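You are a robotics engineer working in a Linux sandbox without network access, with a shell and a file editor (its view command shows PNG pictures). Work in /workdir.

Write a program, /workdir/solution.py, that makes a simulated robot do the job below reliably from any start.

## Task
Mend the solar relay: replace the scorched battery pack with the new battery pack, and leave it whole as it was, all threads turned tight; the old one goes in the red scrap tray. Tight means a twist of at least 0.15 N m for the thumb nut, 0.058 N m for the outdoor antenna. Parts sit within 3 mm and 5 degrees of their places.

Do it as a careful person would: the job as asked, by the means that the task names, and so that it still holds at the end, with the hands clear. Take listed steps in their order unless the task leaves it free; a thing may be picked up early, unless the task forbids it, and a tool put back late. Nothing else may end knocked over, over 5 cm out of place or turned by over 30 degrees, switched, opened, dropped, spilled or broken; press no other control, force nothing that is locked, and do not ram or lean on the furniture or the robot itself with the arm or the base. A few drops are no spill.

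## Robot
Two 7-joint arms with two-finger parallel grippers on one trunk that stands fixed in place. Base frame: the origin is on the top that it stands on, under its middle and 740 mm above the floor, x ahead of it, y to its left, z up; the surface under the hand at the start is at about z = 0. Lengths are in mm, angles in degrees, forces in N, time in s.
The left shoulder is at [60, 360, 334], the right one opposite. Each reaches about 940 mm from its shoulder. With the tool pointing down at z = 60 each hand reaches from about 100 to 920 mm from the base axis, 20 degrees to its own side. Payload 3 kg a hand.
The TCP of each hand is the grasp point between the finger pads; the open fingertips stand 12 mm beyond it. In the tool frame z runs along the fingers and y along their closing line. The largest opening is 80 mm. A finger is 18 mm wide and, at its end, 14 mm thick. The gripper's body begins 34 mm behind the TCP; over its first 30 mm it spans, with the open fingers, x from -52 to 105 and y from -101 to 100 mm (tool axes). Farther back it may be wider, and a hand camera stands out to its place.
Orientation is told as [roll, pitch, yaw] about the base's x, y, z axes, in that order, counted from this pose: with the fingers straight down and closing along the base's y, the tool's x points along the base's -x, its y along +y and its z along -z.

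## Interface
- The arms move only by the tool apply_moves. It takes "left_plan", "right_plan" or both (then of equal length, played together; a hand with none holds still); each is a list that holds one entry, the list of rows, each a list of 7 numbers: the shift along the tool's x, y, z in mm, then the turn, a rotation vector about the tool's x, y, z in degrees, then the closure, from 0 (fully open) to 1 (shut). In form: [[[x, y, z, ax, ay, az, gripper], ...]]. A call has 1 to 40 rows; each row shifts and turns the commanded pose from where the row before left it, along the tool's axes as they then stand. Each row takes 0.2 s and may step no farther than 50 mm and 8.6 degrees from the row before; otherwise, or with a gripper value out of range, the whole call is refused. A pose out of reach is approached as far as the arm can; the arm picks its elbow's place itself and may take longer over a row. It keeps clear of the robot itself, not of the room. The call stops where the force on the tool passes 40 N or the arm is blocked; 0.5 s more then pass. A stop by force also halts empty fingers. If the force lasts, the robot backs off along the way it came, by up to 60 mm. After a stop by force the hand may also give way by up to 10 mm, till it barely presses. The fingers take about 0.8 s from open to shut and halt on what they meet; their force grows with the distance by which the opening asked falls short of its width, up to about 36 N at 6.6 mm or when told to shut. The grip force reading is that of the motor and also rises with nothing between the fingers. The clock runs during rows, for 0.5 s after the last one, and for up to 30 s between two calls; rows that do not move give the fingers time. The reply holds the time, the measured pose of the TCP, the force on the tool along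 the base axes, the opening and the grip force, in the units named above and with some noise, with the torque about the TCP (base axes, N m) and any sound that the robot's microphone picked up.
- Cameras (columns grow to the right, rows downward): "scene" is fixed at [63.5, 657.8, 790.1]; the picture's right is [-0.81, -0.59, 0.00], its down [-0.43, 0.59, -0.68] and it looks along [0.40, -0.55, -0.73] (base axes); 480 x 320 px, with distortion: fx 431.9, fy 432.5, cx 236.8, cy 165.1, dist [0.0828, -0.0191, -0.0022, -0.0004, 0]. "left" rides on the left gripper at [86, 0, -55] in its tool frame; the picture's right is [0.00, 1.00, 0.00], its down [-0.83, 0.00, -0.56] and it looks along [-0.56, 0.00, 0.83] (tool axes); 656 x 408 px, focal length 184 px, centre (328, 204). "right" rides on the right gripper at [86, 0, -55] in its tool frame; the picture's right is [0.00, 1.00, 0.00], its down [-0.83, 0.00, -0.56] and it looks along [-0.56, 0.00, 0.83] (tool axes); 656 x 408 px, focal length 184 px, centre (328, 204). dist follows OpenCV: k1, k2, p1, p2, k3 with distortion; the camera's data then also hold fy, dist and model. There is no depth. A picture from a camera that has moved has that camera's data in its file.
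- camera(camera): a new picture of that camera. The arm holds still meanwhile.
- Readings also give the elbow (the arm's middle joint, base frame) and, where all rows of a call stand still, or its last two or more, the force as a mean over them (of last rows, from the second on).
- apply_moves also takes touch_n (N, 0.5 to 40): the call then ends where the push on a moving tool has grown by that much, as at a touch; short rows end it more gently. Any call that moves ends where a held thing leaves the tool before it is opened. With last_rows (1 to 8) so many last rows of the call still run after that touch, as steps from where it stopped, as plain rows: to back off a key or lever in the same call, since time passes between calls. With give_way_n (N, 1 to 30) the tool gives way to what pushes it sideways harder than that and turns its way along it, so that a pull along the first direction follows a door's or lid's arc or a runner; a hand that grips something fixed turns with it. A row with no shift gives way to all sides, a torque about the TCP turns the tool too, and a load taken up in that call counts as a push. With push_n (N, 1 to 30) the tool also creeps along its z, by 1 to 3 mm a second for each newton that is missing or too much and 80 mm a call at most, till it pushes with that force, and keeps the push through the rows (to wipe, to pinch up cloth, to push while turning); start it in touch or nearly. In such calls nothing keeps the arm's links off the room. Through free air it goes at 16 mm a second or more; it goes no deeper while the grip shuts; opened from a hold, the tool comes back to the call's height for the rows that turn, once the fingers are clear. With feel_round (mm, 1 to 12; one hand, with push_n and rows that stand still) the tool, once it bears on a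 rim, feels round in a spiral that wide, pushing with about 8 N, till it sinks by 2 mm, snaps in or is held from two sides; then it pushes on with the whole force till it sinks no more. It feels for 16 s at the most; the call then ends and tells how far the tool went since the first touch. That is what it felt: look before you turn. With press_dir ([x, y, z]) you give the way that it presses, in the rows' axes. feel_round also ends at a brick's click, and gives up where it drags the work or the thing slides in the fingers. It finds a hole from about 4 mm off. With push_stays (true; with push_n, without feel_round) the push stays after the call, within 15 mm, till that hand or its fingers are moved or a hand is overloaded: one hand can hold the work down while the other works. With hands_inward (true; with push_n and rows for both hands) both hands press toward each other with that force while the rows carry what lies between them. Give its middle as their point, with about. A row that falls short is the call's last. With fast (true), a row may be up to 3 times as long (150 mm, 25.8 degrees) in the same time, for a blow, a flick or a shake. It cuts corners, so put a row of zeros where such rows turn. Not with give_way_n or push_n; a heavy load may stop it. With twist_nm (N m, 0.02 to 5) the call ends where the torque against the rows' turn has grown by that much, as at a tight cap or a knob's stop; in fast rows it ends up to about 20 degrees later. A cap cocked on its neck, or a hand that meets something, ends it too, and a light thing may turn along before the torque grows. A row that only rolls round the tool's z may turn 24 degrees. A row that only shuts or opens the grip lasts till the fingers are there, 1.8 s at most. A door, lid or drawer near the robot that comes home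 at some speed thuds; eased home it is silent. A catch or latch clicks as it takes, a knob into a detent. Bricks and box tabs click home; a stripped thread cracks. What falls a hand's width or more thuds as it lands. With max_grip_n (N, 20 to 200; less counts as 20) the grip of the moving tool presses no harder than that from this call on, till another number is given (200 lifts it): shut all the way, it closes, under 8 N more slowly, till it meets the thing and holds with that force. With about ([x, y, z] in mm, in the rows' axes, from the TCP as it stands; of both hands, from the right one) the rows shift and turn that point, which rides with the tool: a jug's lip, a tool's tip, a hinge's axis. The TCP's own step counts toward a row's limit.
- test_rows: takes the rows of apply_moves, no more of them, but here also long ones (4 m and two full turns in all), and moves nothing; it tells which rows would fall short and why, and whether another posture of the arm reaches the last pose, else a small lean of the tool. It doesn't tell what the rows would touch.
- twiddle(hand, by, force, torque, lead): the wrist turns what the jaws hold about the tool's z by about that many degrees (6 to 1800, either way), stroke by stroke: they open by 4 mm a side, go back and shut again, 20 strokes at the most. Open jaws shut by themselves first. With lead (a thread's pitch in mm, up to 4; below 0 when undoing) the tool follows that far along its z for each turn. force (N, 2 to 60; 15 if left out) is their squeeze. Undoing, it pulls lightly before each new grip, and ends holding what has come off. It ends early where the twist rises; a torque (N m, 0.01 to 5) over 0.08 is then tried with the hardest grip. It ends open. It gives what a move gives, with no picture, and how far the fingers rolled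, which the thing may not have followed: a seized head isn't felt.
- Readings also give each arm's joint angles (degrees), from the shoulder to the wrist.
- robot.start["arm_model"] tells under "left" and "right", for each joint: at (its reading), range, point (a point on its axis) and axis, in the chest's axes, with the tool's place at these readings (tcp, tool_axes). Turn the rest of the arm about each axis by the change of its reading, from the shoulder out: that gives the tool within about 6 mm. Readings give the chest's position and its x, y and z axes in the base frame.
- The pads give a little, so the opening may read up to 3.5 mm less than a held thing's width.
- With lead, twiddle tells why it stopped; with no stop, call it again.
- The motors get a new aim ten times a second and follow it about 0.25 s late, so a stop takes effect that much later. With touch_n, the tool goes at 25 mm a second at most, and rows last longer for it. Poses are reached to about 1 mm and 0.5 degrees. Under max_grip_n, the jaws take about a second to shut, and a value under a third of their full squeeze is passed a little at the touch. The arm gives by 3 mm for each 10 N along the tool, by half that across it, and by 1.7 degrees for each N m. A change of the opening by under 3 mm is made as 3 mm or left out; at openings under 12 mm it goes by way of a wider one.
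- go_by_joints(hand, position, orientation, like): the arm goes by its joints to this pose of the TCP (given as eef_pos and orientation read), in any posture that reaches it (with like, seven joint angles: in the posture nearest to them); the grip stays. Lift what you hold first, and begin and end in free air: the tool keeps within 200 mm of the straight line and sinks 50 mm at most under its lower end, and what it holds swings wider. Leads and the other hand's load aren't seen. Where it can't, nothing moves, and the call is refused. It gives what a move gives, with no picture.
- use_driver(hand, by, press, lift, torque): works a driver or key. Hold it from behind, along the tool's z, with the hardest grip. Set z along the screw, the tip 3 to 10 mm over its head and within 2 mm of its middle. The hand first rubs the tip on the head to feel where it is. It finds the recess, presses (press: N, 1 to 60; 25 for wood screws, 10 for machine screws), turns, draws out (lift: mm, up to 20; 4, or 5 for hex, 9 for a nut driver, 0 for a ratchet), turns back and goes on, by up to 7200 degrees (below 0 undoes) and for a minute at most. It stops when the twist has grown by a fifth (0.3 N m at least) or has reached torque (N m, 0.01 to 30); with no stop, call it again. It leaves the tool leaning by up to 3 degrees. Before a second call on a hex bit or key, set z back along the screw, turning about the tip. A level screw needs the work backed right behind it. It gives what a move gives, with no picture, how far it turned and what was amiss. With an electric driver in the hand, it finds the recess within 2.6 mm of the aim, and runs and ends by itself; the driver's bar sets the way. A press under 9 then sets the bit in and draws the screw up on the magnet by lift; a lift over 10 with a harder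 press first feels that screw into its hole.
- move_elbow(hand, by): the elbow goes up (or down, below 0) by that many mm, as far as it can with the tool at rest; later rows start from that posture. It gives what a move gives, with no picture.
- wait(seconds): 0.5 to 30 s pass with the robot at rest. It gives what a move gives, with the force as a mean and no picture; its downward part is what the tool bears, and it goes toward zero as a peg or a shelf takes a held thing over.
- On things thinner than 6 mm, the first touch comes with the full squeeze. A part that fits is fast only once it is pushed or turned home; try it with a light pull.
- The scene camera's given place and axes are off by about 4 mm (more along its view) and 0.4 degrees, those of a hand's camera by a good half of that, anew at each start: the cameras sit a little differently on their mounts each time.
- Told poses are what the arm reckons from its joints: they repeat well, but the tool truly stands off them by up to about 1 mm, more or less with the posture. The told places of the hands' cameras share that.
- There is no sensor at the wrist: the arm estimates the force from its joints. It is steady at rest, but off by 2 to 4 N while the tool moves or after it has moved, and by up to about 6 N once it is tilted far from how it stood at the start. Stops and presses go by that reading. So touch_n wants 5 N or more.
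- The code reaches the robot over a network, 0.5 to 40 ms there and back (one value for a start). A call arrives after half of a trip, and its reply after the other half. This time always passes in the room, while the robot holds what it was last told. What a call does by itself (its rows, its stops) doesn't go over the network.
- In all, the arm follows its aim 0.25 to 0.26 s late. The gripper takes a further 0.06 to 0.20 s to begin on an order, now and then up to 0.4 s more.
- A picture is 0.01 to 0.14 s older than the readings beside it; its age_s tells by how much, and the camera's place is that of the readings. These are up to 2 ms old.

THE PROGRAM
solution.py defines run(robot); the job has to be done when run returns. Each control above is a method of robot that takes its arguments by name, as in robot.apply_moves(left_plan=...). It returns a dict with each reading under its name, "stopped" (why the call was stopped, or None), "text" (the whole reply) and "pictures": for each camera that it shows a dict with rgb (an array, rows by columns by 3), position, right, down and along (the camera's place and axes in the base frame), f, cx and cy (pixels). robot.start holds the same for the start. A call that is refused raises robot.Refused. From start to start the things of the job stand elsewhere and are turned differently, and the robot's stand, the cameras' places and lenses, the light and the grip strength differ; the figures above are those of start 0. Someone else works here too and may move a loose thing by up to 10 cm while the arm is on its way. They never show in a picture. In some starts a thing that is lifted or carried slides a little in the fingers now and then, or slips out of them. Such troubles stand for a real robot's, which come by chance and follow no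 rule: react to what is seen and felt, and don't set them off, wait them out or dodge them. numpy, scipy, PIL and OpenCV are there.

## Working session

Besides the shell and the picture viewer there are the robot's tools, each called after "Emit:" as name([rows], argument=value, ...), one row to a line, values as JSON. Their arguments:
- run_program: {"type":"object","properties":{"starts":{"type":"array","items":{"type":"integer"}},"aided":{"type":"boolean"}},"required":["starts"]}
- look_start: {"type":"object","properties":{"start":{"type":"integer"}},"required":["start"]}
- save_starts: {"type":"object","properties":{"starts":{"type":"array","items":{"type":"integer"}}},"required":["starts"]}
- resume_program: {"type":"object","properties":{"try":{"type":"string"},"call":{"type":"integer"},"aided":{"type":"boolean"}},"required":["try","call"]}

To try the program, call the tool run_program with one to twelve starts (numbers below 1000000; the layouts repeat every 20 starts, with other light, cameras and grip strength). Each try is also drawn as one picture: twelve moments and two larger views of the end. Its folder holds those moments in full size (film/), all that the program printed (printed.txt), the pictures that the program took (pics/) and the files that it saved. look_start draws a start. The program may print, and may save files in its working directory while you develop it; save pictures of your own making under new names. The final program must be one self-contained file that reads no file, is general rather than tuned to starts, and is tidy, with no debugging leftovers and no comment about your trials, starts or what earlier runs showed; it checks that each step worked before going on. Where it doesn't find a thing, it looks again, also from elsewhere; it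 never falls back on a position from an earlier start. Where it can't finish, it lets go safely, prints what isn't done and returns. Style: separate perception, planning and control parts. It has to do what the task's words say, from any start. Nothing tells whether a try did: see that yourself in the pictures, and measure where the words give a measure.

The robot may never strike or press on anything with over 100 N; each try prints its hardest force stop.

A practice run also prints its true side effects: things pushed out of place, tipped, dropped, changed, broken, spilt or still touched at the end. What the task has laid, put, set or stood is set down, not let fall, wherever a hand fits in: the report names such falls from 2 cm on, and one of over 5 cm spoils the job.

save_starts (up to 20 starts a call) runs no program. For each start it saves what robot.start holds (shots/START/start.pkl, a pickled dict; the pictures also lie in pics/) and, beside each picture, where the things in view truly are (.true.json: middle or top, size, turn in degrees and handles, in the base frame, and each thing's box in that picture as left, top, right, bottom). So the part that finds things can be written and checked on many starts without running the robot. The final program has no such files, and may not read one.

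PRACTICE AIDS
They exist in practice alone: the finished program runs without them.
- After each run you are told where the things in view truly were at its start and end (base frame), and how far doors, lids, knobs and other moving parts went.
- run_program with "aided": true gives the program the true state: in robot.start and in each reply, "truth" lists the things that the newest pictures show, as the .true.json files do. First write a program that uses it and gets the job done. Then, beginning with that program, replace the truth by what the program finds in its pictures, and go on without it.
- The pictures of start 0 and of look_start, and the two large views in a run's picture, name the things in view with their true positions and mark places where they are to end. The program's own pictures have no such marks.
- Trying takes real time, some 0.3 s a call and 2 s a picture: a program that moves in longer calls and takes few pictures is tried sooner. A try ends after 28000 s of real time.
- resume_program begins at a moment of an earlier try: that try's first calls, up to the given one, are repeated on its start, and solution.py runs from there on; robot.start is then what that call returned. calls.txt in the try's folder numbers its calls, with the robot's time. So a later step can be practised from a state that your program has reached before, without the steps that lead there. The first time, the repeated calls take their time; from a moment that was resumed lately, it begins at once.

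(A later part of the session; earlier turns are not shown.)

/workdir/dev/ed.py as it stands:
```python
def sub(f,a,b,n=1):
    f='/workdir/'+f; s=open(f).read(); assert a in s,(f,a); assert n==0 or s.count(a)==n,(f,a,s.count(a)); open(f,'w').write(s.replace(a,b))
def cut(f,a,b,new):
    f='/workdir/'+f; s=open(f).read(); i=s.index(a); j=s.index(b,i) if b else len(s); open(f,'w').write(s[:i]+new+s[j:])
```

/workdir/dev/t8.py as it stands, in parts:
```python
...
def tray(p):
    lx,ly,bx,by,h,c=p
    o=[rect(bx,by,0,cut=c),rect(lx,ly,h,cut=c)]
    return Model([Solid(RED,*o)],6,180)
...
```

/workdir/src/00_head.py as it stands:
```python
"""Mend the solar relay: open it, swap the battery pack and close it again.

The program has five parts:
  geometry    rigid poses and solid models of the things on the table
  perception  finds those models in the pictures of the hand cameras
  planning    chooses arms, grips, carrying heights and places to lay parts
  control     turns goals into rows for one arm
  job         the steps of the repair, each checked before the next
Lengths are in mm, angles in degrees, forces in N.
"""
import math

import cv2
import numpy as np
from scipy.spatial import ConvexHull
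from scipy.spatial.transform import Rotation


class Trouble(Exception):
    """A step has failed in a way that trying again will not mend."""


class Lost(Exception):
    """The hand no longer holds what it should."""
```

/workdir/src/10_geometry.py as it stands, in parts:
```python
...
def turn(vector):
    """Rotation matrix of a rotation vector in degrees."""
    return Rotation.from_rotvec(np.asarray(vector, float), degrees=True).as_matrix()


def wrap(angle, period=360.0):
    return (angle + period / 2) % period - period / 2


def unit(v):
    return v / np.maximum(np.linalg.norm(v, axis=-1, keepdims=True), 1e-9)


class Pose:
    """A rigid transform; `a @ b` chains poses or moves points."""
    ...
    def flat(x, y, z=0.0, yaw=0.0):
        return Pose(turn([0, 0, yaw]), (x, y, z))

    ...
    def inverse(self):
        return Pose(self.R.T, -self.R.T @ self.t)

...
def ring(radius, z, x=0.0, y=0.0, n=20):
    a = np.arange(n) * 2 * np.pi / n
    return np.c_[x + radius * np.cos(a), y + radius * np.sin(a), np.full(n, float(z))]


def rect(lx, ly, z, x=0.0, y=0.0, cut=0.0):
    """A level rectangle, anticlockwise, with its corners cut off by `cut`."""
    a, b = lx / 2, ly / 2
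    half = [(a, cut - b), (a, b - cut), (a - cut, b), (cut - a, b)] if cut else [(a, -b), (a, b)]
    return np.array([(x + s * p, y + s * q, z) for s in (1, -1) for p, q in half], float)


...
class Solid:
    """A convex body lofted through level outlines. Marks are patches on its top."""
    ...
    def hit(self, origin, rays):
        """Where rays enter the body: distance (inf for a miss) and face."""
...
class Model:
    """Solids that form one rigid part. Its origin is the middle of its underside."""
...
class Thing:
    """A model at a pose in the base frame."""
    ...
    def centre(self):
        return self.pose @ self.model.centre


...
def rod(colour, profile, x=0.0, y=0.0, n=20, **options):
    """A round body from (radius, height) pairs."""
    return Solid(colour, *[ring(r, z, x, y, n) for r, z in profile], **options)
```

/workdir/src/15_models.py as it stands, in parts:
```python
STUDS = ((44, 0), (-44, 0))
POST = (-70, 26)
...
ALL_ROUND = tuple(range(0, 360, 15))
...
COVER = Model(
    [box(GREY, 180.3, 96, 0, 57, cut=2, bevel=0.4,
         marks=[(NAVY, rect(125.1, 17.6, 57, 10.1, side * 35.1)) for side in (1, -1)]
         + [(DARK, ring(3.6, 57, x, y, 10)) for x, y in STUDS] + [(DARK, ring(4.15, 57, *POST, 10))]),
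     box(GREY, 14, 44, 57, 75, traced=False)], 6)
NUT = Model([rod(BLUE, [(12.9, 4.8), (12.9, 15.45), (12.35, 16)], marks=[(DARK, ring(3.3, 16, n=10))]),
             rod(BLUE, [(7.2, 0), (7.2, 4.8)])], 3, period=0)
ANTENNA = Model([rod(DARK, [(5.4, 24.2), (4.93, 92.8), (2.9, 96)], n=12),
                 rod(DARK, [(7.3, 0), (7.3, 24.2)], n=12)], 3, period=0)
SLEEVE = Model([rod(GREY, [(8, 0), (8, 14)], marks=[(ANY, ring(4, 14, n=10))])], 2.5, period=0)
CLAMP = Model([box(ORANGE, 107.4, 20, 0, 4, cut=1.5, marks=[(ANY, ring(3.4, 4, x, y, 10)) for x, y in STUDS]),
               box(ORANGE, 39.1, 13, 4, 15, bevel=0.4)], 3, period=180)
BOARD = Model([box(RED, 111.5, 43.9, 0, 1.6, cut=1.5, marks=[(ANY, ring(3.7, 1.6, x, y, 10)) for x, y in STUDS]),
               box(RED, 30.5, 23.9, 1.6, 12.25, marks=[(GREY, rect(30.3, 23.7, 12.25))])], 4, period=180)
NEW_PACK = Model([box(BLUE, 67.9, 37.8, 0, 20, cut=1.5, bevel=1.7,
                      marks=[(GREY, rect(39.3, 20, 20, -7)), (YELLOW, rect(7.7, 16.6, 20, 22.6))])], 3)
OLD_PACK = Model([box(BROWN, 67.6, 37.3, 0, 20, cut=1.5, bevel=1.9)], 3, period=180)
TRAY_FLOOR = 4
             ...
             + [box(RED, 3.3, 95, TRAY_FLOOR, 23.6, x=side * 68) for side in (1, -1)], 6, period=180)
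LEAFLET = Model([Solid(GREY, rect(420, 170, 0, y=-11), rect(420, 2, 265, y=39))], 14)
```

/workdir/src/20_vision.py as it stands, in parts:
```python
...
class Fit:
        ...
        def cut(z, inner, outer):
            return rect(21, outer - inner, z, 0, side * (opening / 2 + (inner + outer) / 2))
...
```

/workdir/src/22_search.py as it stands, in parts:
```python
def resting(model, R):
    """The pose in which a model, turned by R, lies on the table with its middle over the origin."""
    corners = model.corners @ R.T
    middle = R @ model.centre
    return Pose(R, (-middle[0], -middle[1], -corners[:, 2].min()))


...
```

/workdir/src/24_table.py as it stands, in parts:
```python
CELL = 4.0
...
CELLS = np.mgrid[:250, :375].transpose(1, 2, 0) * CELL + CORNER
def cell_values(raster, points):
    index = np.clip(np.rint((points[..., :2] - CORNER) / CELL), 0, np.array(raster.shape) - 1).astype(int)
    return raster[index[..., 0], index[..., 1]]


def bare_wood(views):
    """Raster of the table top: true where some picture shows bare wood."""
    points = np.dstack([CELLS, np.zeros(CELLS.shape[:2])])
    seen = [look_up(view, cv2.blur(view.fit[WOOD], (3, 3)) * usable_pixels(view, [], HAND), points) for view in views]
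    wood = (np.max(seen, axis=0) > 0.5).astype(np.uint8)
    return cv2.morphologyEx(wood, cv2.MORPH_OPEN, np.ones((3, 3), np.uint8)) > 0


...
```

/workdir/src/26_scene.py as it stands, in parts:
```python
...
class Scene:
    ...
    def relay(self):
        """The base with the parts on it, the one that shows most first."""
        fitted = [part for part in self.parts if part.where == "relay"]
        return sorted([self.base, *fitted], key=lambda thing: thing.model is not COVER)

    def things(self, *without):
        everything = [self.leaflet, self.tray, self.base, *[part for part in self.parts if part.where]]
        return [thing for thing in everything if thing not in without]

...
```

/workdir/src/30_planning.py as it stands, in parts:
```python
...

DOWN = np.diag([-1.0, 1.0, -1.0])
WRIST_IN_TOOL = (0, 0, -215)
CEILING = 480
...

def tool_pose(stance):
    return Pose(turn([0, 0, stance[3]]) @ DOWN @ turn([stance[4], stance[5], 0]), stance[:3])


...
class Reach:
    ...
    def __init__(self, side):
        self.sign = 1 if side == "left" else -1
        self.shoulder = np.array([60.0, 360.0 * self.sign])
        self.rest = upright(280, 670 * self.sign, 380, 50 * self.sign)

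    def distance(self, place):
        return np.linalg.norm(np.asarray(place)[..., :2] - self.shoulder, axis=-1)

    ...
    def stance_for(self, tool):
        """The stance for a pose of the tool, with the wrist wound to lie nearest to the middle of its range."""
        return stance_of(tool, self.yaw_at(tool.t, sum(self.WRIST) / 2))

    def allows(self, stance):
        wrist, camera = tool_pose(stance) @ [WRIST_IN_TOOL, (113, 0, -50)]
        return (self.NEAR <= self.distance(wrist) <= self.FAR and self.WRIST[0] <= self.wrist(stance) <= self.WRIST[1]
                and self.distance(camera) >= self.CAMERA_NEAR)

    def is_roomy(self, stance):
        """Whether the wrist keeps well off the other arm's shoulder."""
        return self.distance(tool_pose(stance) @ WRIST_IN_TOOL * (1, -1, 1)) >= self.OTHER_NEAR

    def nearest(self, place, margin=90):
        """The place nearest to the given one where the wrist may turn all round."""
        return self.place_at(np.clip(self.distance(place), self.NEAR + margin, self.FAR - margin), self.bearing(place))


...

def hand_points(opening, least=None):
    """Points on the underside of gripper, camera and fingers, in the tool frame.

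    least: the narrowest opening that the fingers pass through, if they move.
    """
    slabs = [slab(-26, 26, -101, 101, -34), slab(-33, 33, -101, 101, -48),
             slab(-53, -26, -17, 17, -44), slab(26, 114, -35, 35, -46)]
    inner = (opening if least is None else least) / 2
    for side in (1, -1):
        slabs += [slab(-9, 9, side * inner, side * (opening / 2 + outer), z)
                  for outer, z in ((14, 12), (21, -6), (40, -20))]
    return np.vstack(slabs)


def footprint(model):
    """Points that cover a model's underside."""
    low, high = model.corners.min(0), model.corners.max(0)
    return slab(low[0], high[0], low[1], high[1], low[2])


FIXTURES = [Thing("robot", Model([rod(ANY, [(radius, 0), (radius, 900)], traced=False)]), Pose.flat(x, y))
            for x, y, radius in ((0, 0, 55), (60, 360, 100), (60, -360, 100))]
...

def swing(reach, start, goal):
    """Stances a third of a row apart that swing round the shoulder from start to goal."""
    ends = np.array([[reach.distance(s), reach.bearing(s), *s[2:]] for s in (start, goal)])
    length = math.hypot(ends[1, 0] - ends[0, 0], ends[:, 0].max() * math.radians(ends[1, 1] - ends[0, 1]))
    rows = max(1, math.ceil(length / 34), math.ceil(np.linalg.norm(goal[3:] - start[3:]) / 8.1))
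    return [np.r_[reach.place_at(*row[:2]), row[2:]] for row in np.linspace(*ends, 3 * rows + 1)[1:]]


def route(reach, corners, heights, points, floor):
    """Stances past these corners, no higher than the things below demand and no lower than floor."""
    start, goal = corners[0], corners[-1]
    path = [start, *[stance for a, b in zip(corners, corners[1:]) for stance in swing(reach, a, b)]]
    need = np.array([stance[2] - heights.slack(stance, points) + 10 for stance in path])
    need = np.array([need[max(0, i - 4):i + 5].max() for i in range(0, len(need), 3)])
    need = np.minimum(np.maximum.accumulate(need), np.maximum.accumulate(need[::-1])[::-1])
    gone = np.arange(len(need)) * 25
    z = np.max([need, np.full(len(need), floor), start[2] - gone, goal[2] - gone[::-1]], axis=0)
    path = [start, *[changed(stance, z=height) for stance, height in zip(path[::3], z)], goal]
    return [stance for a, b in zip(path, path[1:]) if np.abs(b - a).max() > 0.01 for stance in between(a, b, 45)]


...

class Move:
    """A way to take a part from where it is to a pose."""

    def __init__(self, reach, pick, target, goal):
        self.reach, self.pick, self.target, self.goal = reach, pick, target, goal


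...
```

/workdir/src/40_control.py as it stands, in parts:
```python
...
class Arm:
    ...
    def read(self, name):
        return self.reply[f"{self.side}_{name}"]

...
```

```bash
cd /workdir && cp -r src /tmp/src_old && cat > src/17_parts.py <<'EOF'
DOWN = np.diag([-1.0, 1.0, -1.0])
LYING, OVER = (0, 90, 0), (0, 180, 0)
BOX_WAYS = ((90, 0, 0), (-90, 0, 0), LYING, (0, -90, 0), OVER)


class Grip:
    """The tool's pose in a part's frame, with the jaws' opening on the way there and their reading on the part.

    proper: the part can be fitted with it. cost: how much less it is liked than the usual grip.
    """

    def __init__(self, pose, opening, width, proper=False, cost=0.0):
        self.pose, self.opening, self.width, self.proper, self.cost = pose, opening, width, proper, cost


class Part(Thing):
    """A part of the relay.

    slot: its place in the relay. height, opening, width, yaws: of its usual grip from above.
    ways: the turns, other than upright, in which it can lie; those that are soonest set right come first.
    holds: where else it can be pinched, as a point, the yaw of the closing line and the width.
    turns, torque: of its thread, if it has one.
    where: "relay" (fitted), "studs" (loose in its slot), "table" (upright), "astray", "tray", "hand" or None.
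    """

    def __init__(self, name, model, slot, height, opening, width, yaws=ALL_ROUND, ways=(), holds=(),
                 turns=0, torque=0.0):
        super().__init__(name, model, Pose())
        self.slot, self.where = Pose.flat(*slot), "relay"
        self.height, self.opening, self.width, self.yaws = height, opening, width, yaws
        self.ways, self.holds = [turn(way) for way in ((0, 0, 0), *ways)], holds
        self.turns, self.torque = turns, torque

    def upright_grips(self):
        shifts = (0, 20, -20) if self.model in (OLD_PACK, NEW_PACK) else (0,)
        return [Grip(Pose.flat(shift, 0, self.height, yaw) @ Pose(DOWN), opening, self.width, not shift,
                     5 * abs(shift) + 8 * (self.opening - opening))
                for yaw in (self.yaws if self.model.period else [0]) for shift in shifts
                for opening in (self.opening, self.width + 6)]

    def leaning_grips(self):
        """Grips from all sides of each hold, the deep ones best."""
        for point, yaw, width in self.holds:
            for side in (0, 180) if self.model.period else (0,):
                for lean in range(0, 360, 6):
                    for back in (0, 4, 8, 12):
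                        pose = Pose.flat(*point, yaw + side) @ Pose(DOWN @ turn([0, lean, 0])) @ Pose(t=(0, 0, -back))
                        yield Grip(pose, min(80, width + 11), width, cost=200 + 6 * back)


def relay_parts():
    """The parts in the order in which they come off, and the new pack last."""
    pack = dict(yaws=(0, 180), ways=BOX_WAYS, holds=[((0, 0, 10), 0, 37.4), ((0, 0, 10), 90, 67.6)])
    return [
        Part("antenna", ANTENNA, (*POST, 67), 71, 22, 9.6, ways=[(0, 92, 0)], holds=[((0, 0, 68), 0, 9.6)],
             turns=3, torque=0.09),
        *[Part("thumb nut", NUT, (*stud, 67), 14.5, 32, 24.4, ways=[LYING, OVER], holds=[((0, 0, 10.4), 0, 24.4)],
               turns=6, torque=0.2) for stud in STUDS],
        Part("cover", COVER, (0, 0, 10), 71, 32, 13.9, (90, 270), holds=[((0, 0, 70), 90, 13.9)]),
        Part("board", BOARD, (0, 0, 48), 15.3, 42, 22.9, (0, 180), [OVER],
             [((x, 0, 3), 0, 43.5) for x in (0, 35, -35)] + [((0, 0, 8), 0, 22.9), ((0, 0, 8), 90, 30)]),
        *[Part("sleeve", SLEEVE, (*stud, 34), 14.5, 28, 15.1, (0, 180), [LYING], [((0, 0, 8), 0, 15.1)])
          for stud in STUDS],
        Part("clamp", CLAMP, (0, 0, 30), 17.3, 28, 13.0, (0, 180), [(105, 0, 0), (-105, 0, 0), OVER],
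             [((x, 0, 3), 0, 19.6) for x in (0, 35, -35)] + [((0, 0, 10), 0, 13.0), ((0, 0, 12), 90, 38.8)]),
        Part("old pack", OLD_PACK, (0, 0, 10), 23.4, 54, 37.4, **pack),
        Part("new pack", NEW_PACK, (0, 0, 10), 23.4, 54, 37.4, **pack)]


EOF
cat > /tmp/e8.py <<'EOF'
exec(open('dev/ed.py').read())
P='src/30_planning.py'
sub(P,"DOWN = np.diag([-1.0, 1.0, -1.0])\n","")
sub(P,"def tool_pose(stance):",'''def backed(stance, distance):
    """The stance drawn back along the tool's axis."""
    return np.r_[tool_pose(stance) @ (0, 0, -distance), stance[3:]]


def lean_of(tool):
    return 180 - tool.tilt


def tool_pose(stance):''')
cut(P,"    def allows(","    def is_roomy",'''    def allows(self, stance, margin=0):
        wrist, camera = tool_pose(stance) @ [WRIST_IN_TOOL, (113, 0, -50)]
        return (self.NEAR + margin <= self.distance(wrist) <= self.FAR - margin
                and self.WRIST[0] <= self.wrist(stance) <= self.WRIST[1] and self.distance(camera) >= self.CAMERA_NEAR)

''')
sub(P,"        self.sign = 1 if side","        self.refused = []\n        self.sign = 1 if side")
sub(P,"    def nearest(self",'''    def has_refused(self, stance):
        """Whether the arm has already failed to get to a stance like this one."""
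        return any((np.abs(stance - other) < (20, 20, 60, 35, 15, 15)).all() for other in self.refused)

    def nearest(self''')
cut(P,"FIXTURES = ","def swing(",'''WRIST_POINTS = np.vstack([ring(50, -80), ring(63, -130), ring(63, -180), ring(110, -230), ring(110, -300)])


def slack(heights, stance, points):
    """By how much points that ride with the tool clear what is under them."""
    if math.hypot(*stance[4:]) > 20:
        points = np.vstack([points, WRIST_POINTS])
    points = tool_pose(stance) @ points
    return float((points[:, 2] - cell_values(heights, points)).min())


''')
sub(P,"heights.slack(stance, points)","slack(heights, stance, points)",0)
cut(P,"class Move:",None,'''def is_inside(points, model, margin):
    return any((points @ solid.normals.T < solid.offsets + margin).all(1).any() for solid in model.solids)


class Planner:
    """Chooses how to grip one part and where to put it next, on its way to "relay", "tray" or "table"."""

    COMFORT = 35

    def __init__(self, scene, part, goal, main, helper):
        self.scene, self.part, self.goal, self.main, self.helper = scene, part, goal, main, helper
        self.heights = height_map(scene.things(part))
        self.roomy = grown(self.heights, 12)
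        self.round_relay = height_map(scene.things(part, *scene.relay()))
        self.spots = functools.cache(lambda: self.free_spots(15) + self.free_spots(50))

    def stance(self, reach, tool, heights, opening):
        """The stance for a pose of the tool, or None if it is out of reach or not clear."""
        if lean_of(tool) > 56:
            return None
        stance = reach.stance_for(tool)
        clear = reach.allows(stance) and slack(heights, stance, hand_points(opening)) > 1.5
        return stance if clear and not reach.has_refused(stance) else None

    def variants(self, pose, in_slot=False):
        """The poses of a round part that are as good as this one."""
        if self.part.model.period:
            return [pose]
        return [pose @ Pose.flat(0, 0, 0, yaw) for yaw in (self.part.yaws if in_slot else ALL_ROUND)]

    # ----- where to put it -----

    def free_spots(self, ease):
        """Poses on bare wood, the best first, that leave room for the hand wherever it has yet to work."""
        scene, part = self.scene, self.part
        free = scene.wood & (self.heights == 0)
        room = cv2.distanceTransform(free.astype(np.uint8), cv2.DIST_L2, 5) * CELL
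        loose = [other for other in scene.parts if other is not part and other.where in ("table", "astray")]
        keep_off = [(other.centre, other.opening / 2 + 45) for other in loose]
        if part.model.height > 40:
            sooner = [other for other in loose if scene.parts.index(other) > scene.parts.index(part)]
            keep_off += [(scene.base.pose @ (*stud, 0), 140) for stud in STUDS]
            keep_off += [(other.centre, 140) for other in [scene.tray, *sooner]]
        for place, radius in keep_off:
            room[np.linalg.norm(CELLS - place[:2], axis=-1) < radius - ease] = 0
        places = CELLS[::4, ::4][room[::4, ::4] > 15]
        cramped = sum(np.maximum(0, 240 - np.linalg.norm(places - fixture.centre[:2], axis=1)) for fixture in FIXTURES)
        way = np.linalg.norm(places - scene.base.centre[:2], axis=1) + 2 * cramped
        spots = []
        for yaw in range(0, 360 if part.model.period else 1, 20):
            covered = (Pose.flat(0, 0, 0, yaw) @ footprint(part.model))[:, :2]
            least = cell_values(room, places[:, None] + covered).min(1)
            cost = way + 3 * np.maximum(0, 50 - least)
            cost += 0.7 * abs(wrap(yaw - part.pose.yaw)) * bool(part.model.period)
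            spots += [(c, *place, yaw) for c, place in zip(cost[least > 15], places[least > 15])]
        return [Pose.flat(x, y, 0, yaw) for _, x, y, yaw in sorted(spots)[:1200]]

    def landing(self, grip):
        """The pose nearest to upright in which a grip can set the part down on an empty table, and its cost.

        A squat part may be let go a little tipped: it settles by itself.
        """
        part, points = self.part, hand_points(grip.opening)
        for rank, way in enumerate(part.ways):
            for tip in (0,) if part.model is ANTENNA else (0, 6, -6, 12, -12, 18, -18):
                pose = resting(part.model, way @ turn(tip * grip.pose.R[:, 1]))
                tool = pose @ grip.pose
                if lean_of(tool) < 56 and abs(tool.R[2, 1]) < 0.1 and (tool @ points)[:, 2].min() > 1.5:
                    return pose, 500 * rank + 8 * abs(tip) + lean_of(tool)
        return None, math.inf

    def direct(self, reach, grip):
        """Pairs of stance and target with which this grip takes the part straight to the relay or the tray."""
        part, scene = self.part, self.scene
        if self.goal == "relay" and reach is self.main and grip.proper and part.where != "astray":
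            options = [(self.stance(reach, target @ grip.pose, self.round_relay, part.opening), target)
                       for target in self.variants(scene.base.pose @ part.slot, True)]
            return [option for option in options if option[0] is not None]
        if self.goal == "tray" and lean_of(grip.pose) < 1:
            for lean, x, yaw in itertools.product((0, 16, -16), (0, -22, 22), (0, 180, 90, 270)):
                target = scene.tray.pose @ Pose.flat(x, 0, TRAY_FLOOR, yaw) @ resting(part.model, turn([0, lean, 0]))
                stance = self.stance(reach, target @ grip.pose, self.heights, grip.width + 8)
                if stance is not None and reach.is_roomy(stance) and not (x and yaw % 180):
                    return [(stance, target)]
        return []

    def leads_on(self, spot):
        """Whether the part, standing upright at a spot, is easily picked up again and taken to its goal."""
        for reach in (self.main, self.helper) if self.goal == "tray" else (self.main,):
            for stance, grip in self.picks(reach, spot, self.roomy, self.usual_grips):
                if reach.allows(stance, self.COMFORT) and (self.goal == "table" or self.goes_direct(reach, grip)):
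                    return True
        return False

    def aside(self, reach, grip):
        """Pairs of stance and target with which this grip sets the part down at the best spot on the table."""
        lying, _ = self.landing(grip)
        for spot in self.spots() if lying else ():
            if reach.NEAR < reach.distance(spot.t) < reach.FAR:
                options = [(self.stance(reach, place @ lying @ grip.pose, self.roomy, grip.opening), place @ lying)
                           for place in self.variants(spot)]
                options = [(stance, target) for stance, target in options
                           if stance is not None and reach.is_roomy(stance) and reach.allows(stance, self.COMFORT)]
                if options and self.leads_on(spot):
                    return options
        return []

    def put(self, reach, grip, wrist):
        """Where the held part goes next, as (where, stance, target) with the wrist near an angle; or None."""
        options = self.direct(reach, grip)
        where, options = (self.goal, options) if options else ("table", self.aside(reach, grip))
        return (where, *min(options, key=lambda option: abs(reach.wrist(option[0]) - wrist))) if options else None

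    # ----- how to take it -----

    def picks(self, reach, pose, heights, grips, in_slot=False):
        """Pairs of stance and grip that are feasible on the part at a pose."""
        for variant in self.variants(pose, in_slot):
            for grip in grips:
                stance = self.stance(reach, variant @ grip.pose, heights, grip.opening)
                if stance is not None:
                    yield stance, grip

    def safe_leaning_grips(self):
        """The leaning grips in which the hand touches the part with its pads only."""
        model = self.part.model
        return [grip for grip in self.part.leaning_grips()
                if (grip.pose.inverse() @ model.corners)[:, 2].min() > -30
                and not is_inside(grip.pose @ hand_points(grip.width + 5), model, 1)]

    def pick(self, start):
        """The best (reach, stance, grip) from which the part can be put somewhere useful, or None."""
        part, in_slot = self.part, self.part.where in ("relay", "studs")
        if in_slot:
            return self.best_pick([self.main], self.round_relay, self.usual_grips, start, in_slot)
        return (self.best_pick([self.main, self.helper], self.heights, part.upright_grips(), start)
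                or self.best_pick([self.main, self.helper], self.heights, self.safe_leaning_grips(), start))

    def best_pick(self, reaches, heights, grips, start, in_slot=False):
        landing_cost = functools.cache(lambda grip: self.landing(grip)[1])
        options = []
        for reach in reaches:
            for stance, grip in self.picks(reach, self.part.pose, heights, grips, in_slot):
                wrist = reach.wrist(stance)
                cost = (grip.cost + landing_cost(grip) + 2 * abs(stance[4]) + abs(stance[5])
                        + 0.5 * abs(wrist + 45) + 0.15 * abs(wrist - reach.wrist(start))
                        + 400 * (not self.goes_direct(reach, grip)) + 120 * (reach is self.helper)
                        + 600 * (not reach.allows(stance, self.COMFORT) or not reach.is_roomy(stance)))
                options.append((cost, reach, stance, grip))
        tried = set()
        for cost, reach, stance, grip in sorted(options, key=lambda option: option[0]):
            if cost < math.inf and (reach, grip) not in tried and len(tried) < 12:
                tried.add((reach, grip))
                if self.goes_direct(reach, grip) or self.aside(reach, grip):
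                    return reach, stance, grip
        return None


''')
sub(P,"        self.spots = functools.cache(lambda: self.free_spots(15) + self.free_spots(50))\n",'''        self.usual_grips = [grip for grip in part.upright_grips() if not grip.cost]
        self.spots = functools.cache(lambda: self.free_spots(15) + self.free_spots(50))
        self.goes_direct = functools.cache(lambda reach, grip: bool(self.direct(reach, grip)))
''')
sub(P,' and grip.proper and part.where != "astray":',' and grip.proper:')
sub(P,"def hand_points(","@functools.lru_cache(64)\ndef hand_points(")
sub('src/00_head.py',"import math\n","import functools\nimport itertools\nimport math\n")
sub('src/24_table.py',"def bare_wood(",'''def grown(raster, by):
    size = 2 * round(by / CELL) + 1
    return cv2.dilate(raster, cv2.getStructuringElement(cv2.MORPH_ELLIPSE, (size, size)) if size > 3 else None)


def tops(thing):
    """Raster of how high a thing stands over the table."""
    near = np.linalg.norm(CELLS - thing.centre[:2], axis=-1) < thing.model.radius + CELL
    sky = np.r_[thing.centre[:2], 1e5]
    rays = unit(np.c_[CELLS[near], np.zeros(near.sum())] - sky)
    reach = np.min([solid.hit(thing.pose.inverse() @ sky, rays @ thing.pose.R)[0]
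                    for solid in thing.model.solids], axis=0)
    raster = np.zeros(CELLS.shape[:2], np.float32)
    raster[near] = np.maximum(sky[2] + reach * rays[:, 2], 0)
    return raster


@functools.cache
def surroundings():
    """Raster of the robot's own posts and of what lies beyond the table."""
    raster = np.max([tops(fixture) for fixture in FIXTURES], axis=0)
    raster[(CELLS[..., 1] < -520) | (CELLS[..., 0] > 800)] = 320
    return raster


def height_map(things):
    """Raster of how high anything stands over the table, a little oversize."""
    raster = np.max([surroundings(), *[grown(tops(thing), 4) if thing.model is LEAFLET else tops(thing)
                                       for thing in things]], axis=0)
    return grown(raster + np.float32(3) * (raster > 0), 4)


def bare_wood(''')
sub('src/15_models.py',"LEAFLET = Model([Solid(GREY, rect(420, 170, 0, y=-11), rect(420, 2, 265, y=39))], 14)\n",'''LEAFLET = Model([Solid(GREY, rect(420, 170, 0, y=-11), rect(420, 2, 265, y=39))], 14)
FIXTURES = [Thing("robot", Model([rod(ANY, [(radius, 0), (radius, 900)], traced=False)]), Pose.flat(x, y))
            for x, y, radius in ((0, 0, 55), (60, 360, 100), (60, -360, 100))]
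''')
sub('src/15_models.py',"(ANY, ring(4, 14, n=10))","(ANY, ring(3.6, 14, n=10))")
EOF
python3 /tmp/e8.py && tail -c 300 src/15_models.py && head -c 200 src/20_vision.py
```

```text
 (1, -1)], 6, period=180)
LEAFLET = Model([Solid(GREY, rect(420, 170, 0, y=-11), rect(420, 2, 265, y=39))], 14)
FIXTURES = [Thing("robot", Model([rod(ANY, [(radius, 0), (radius, 900)], traced=False)]), Pose.flat(x, y))
            for x, y, radius in ((0, 0, 55), (60, 360, 100), (60, -360, 100))]


# =============================================================================
# Perception
# =============================================================================

WOOD_RGB = np.array([0.61,
```

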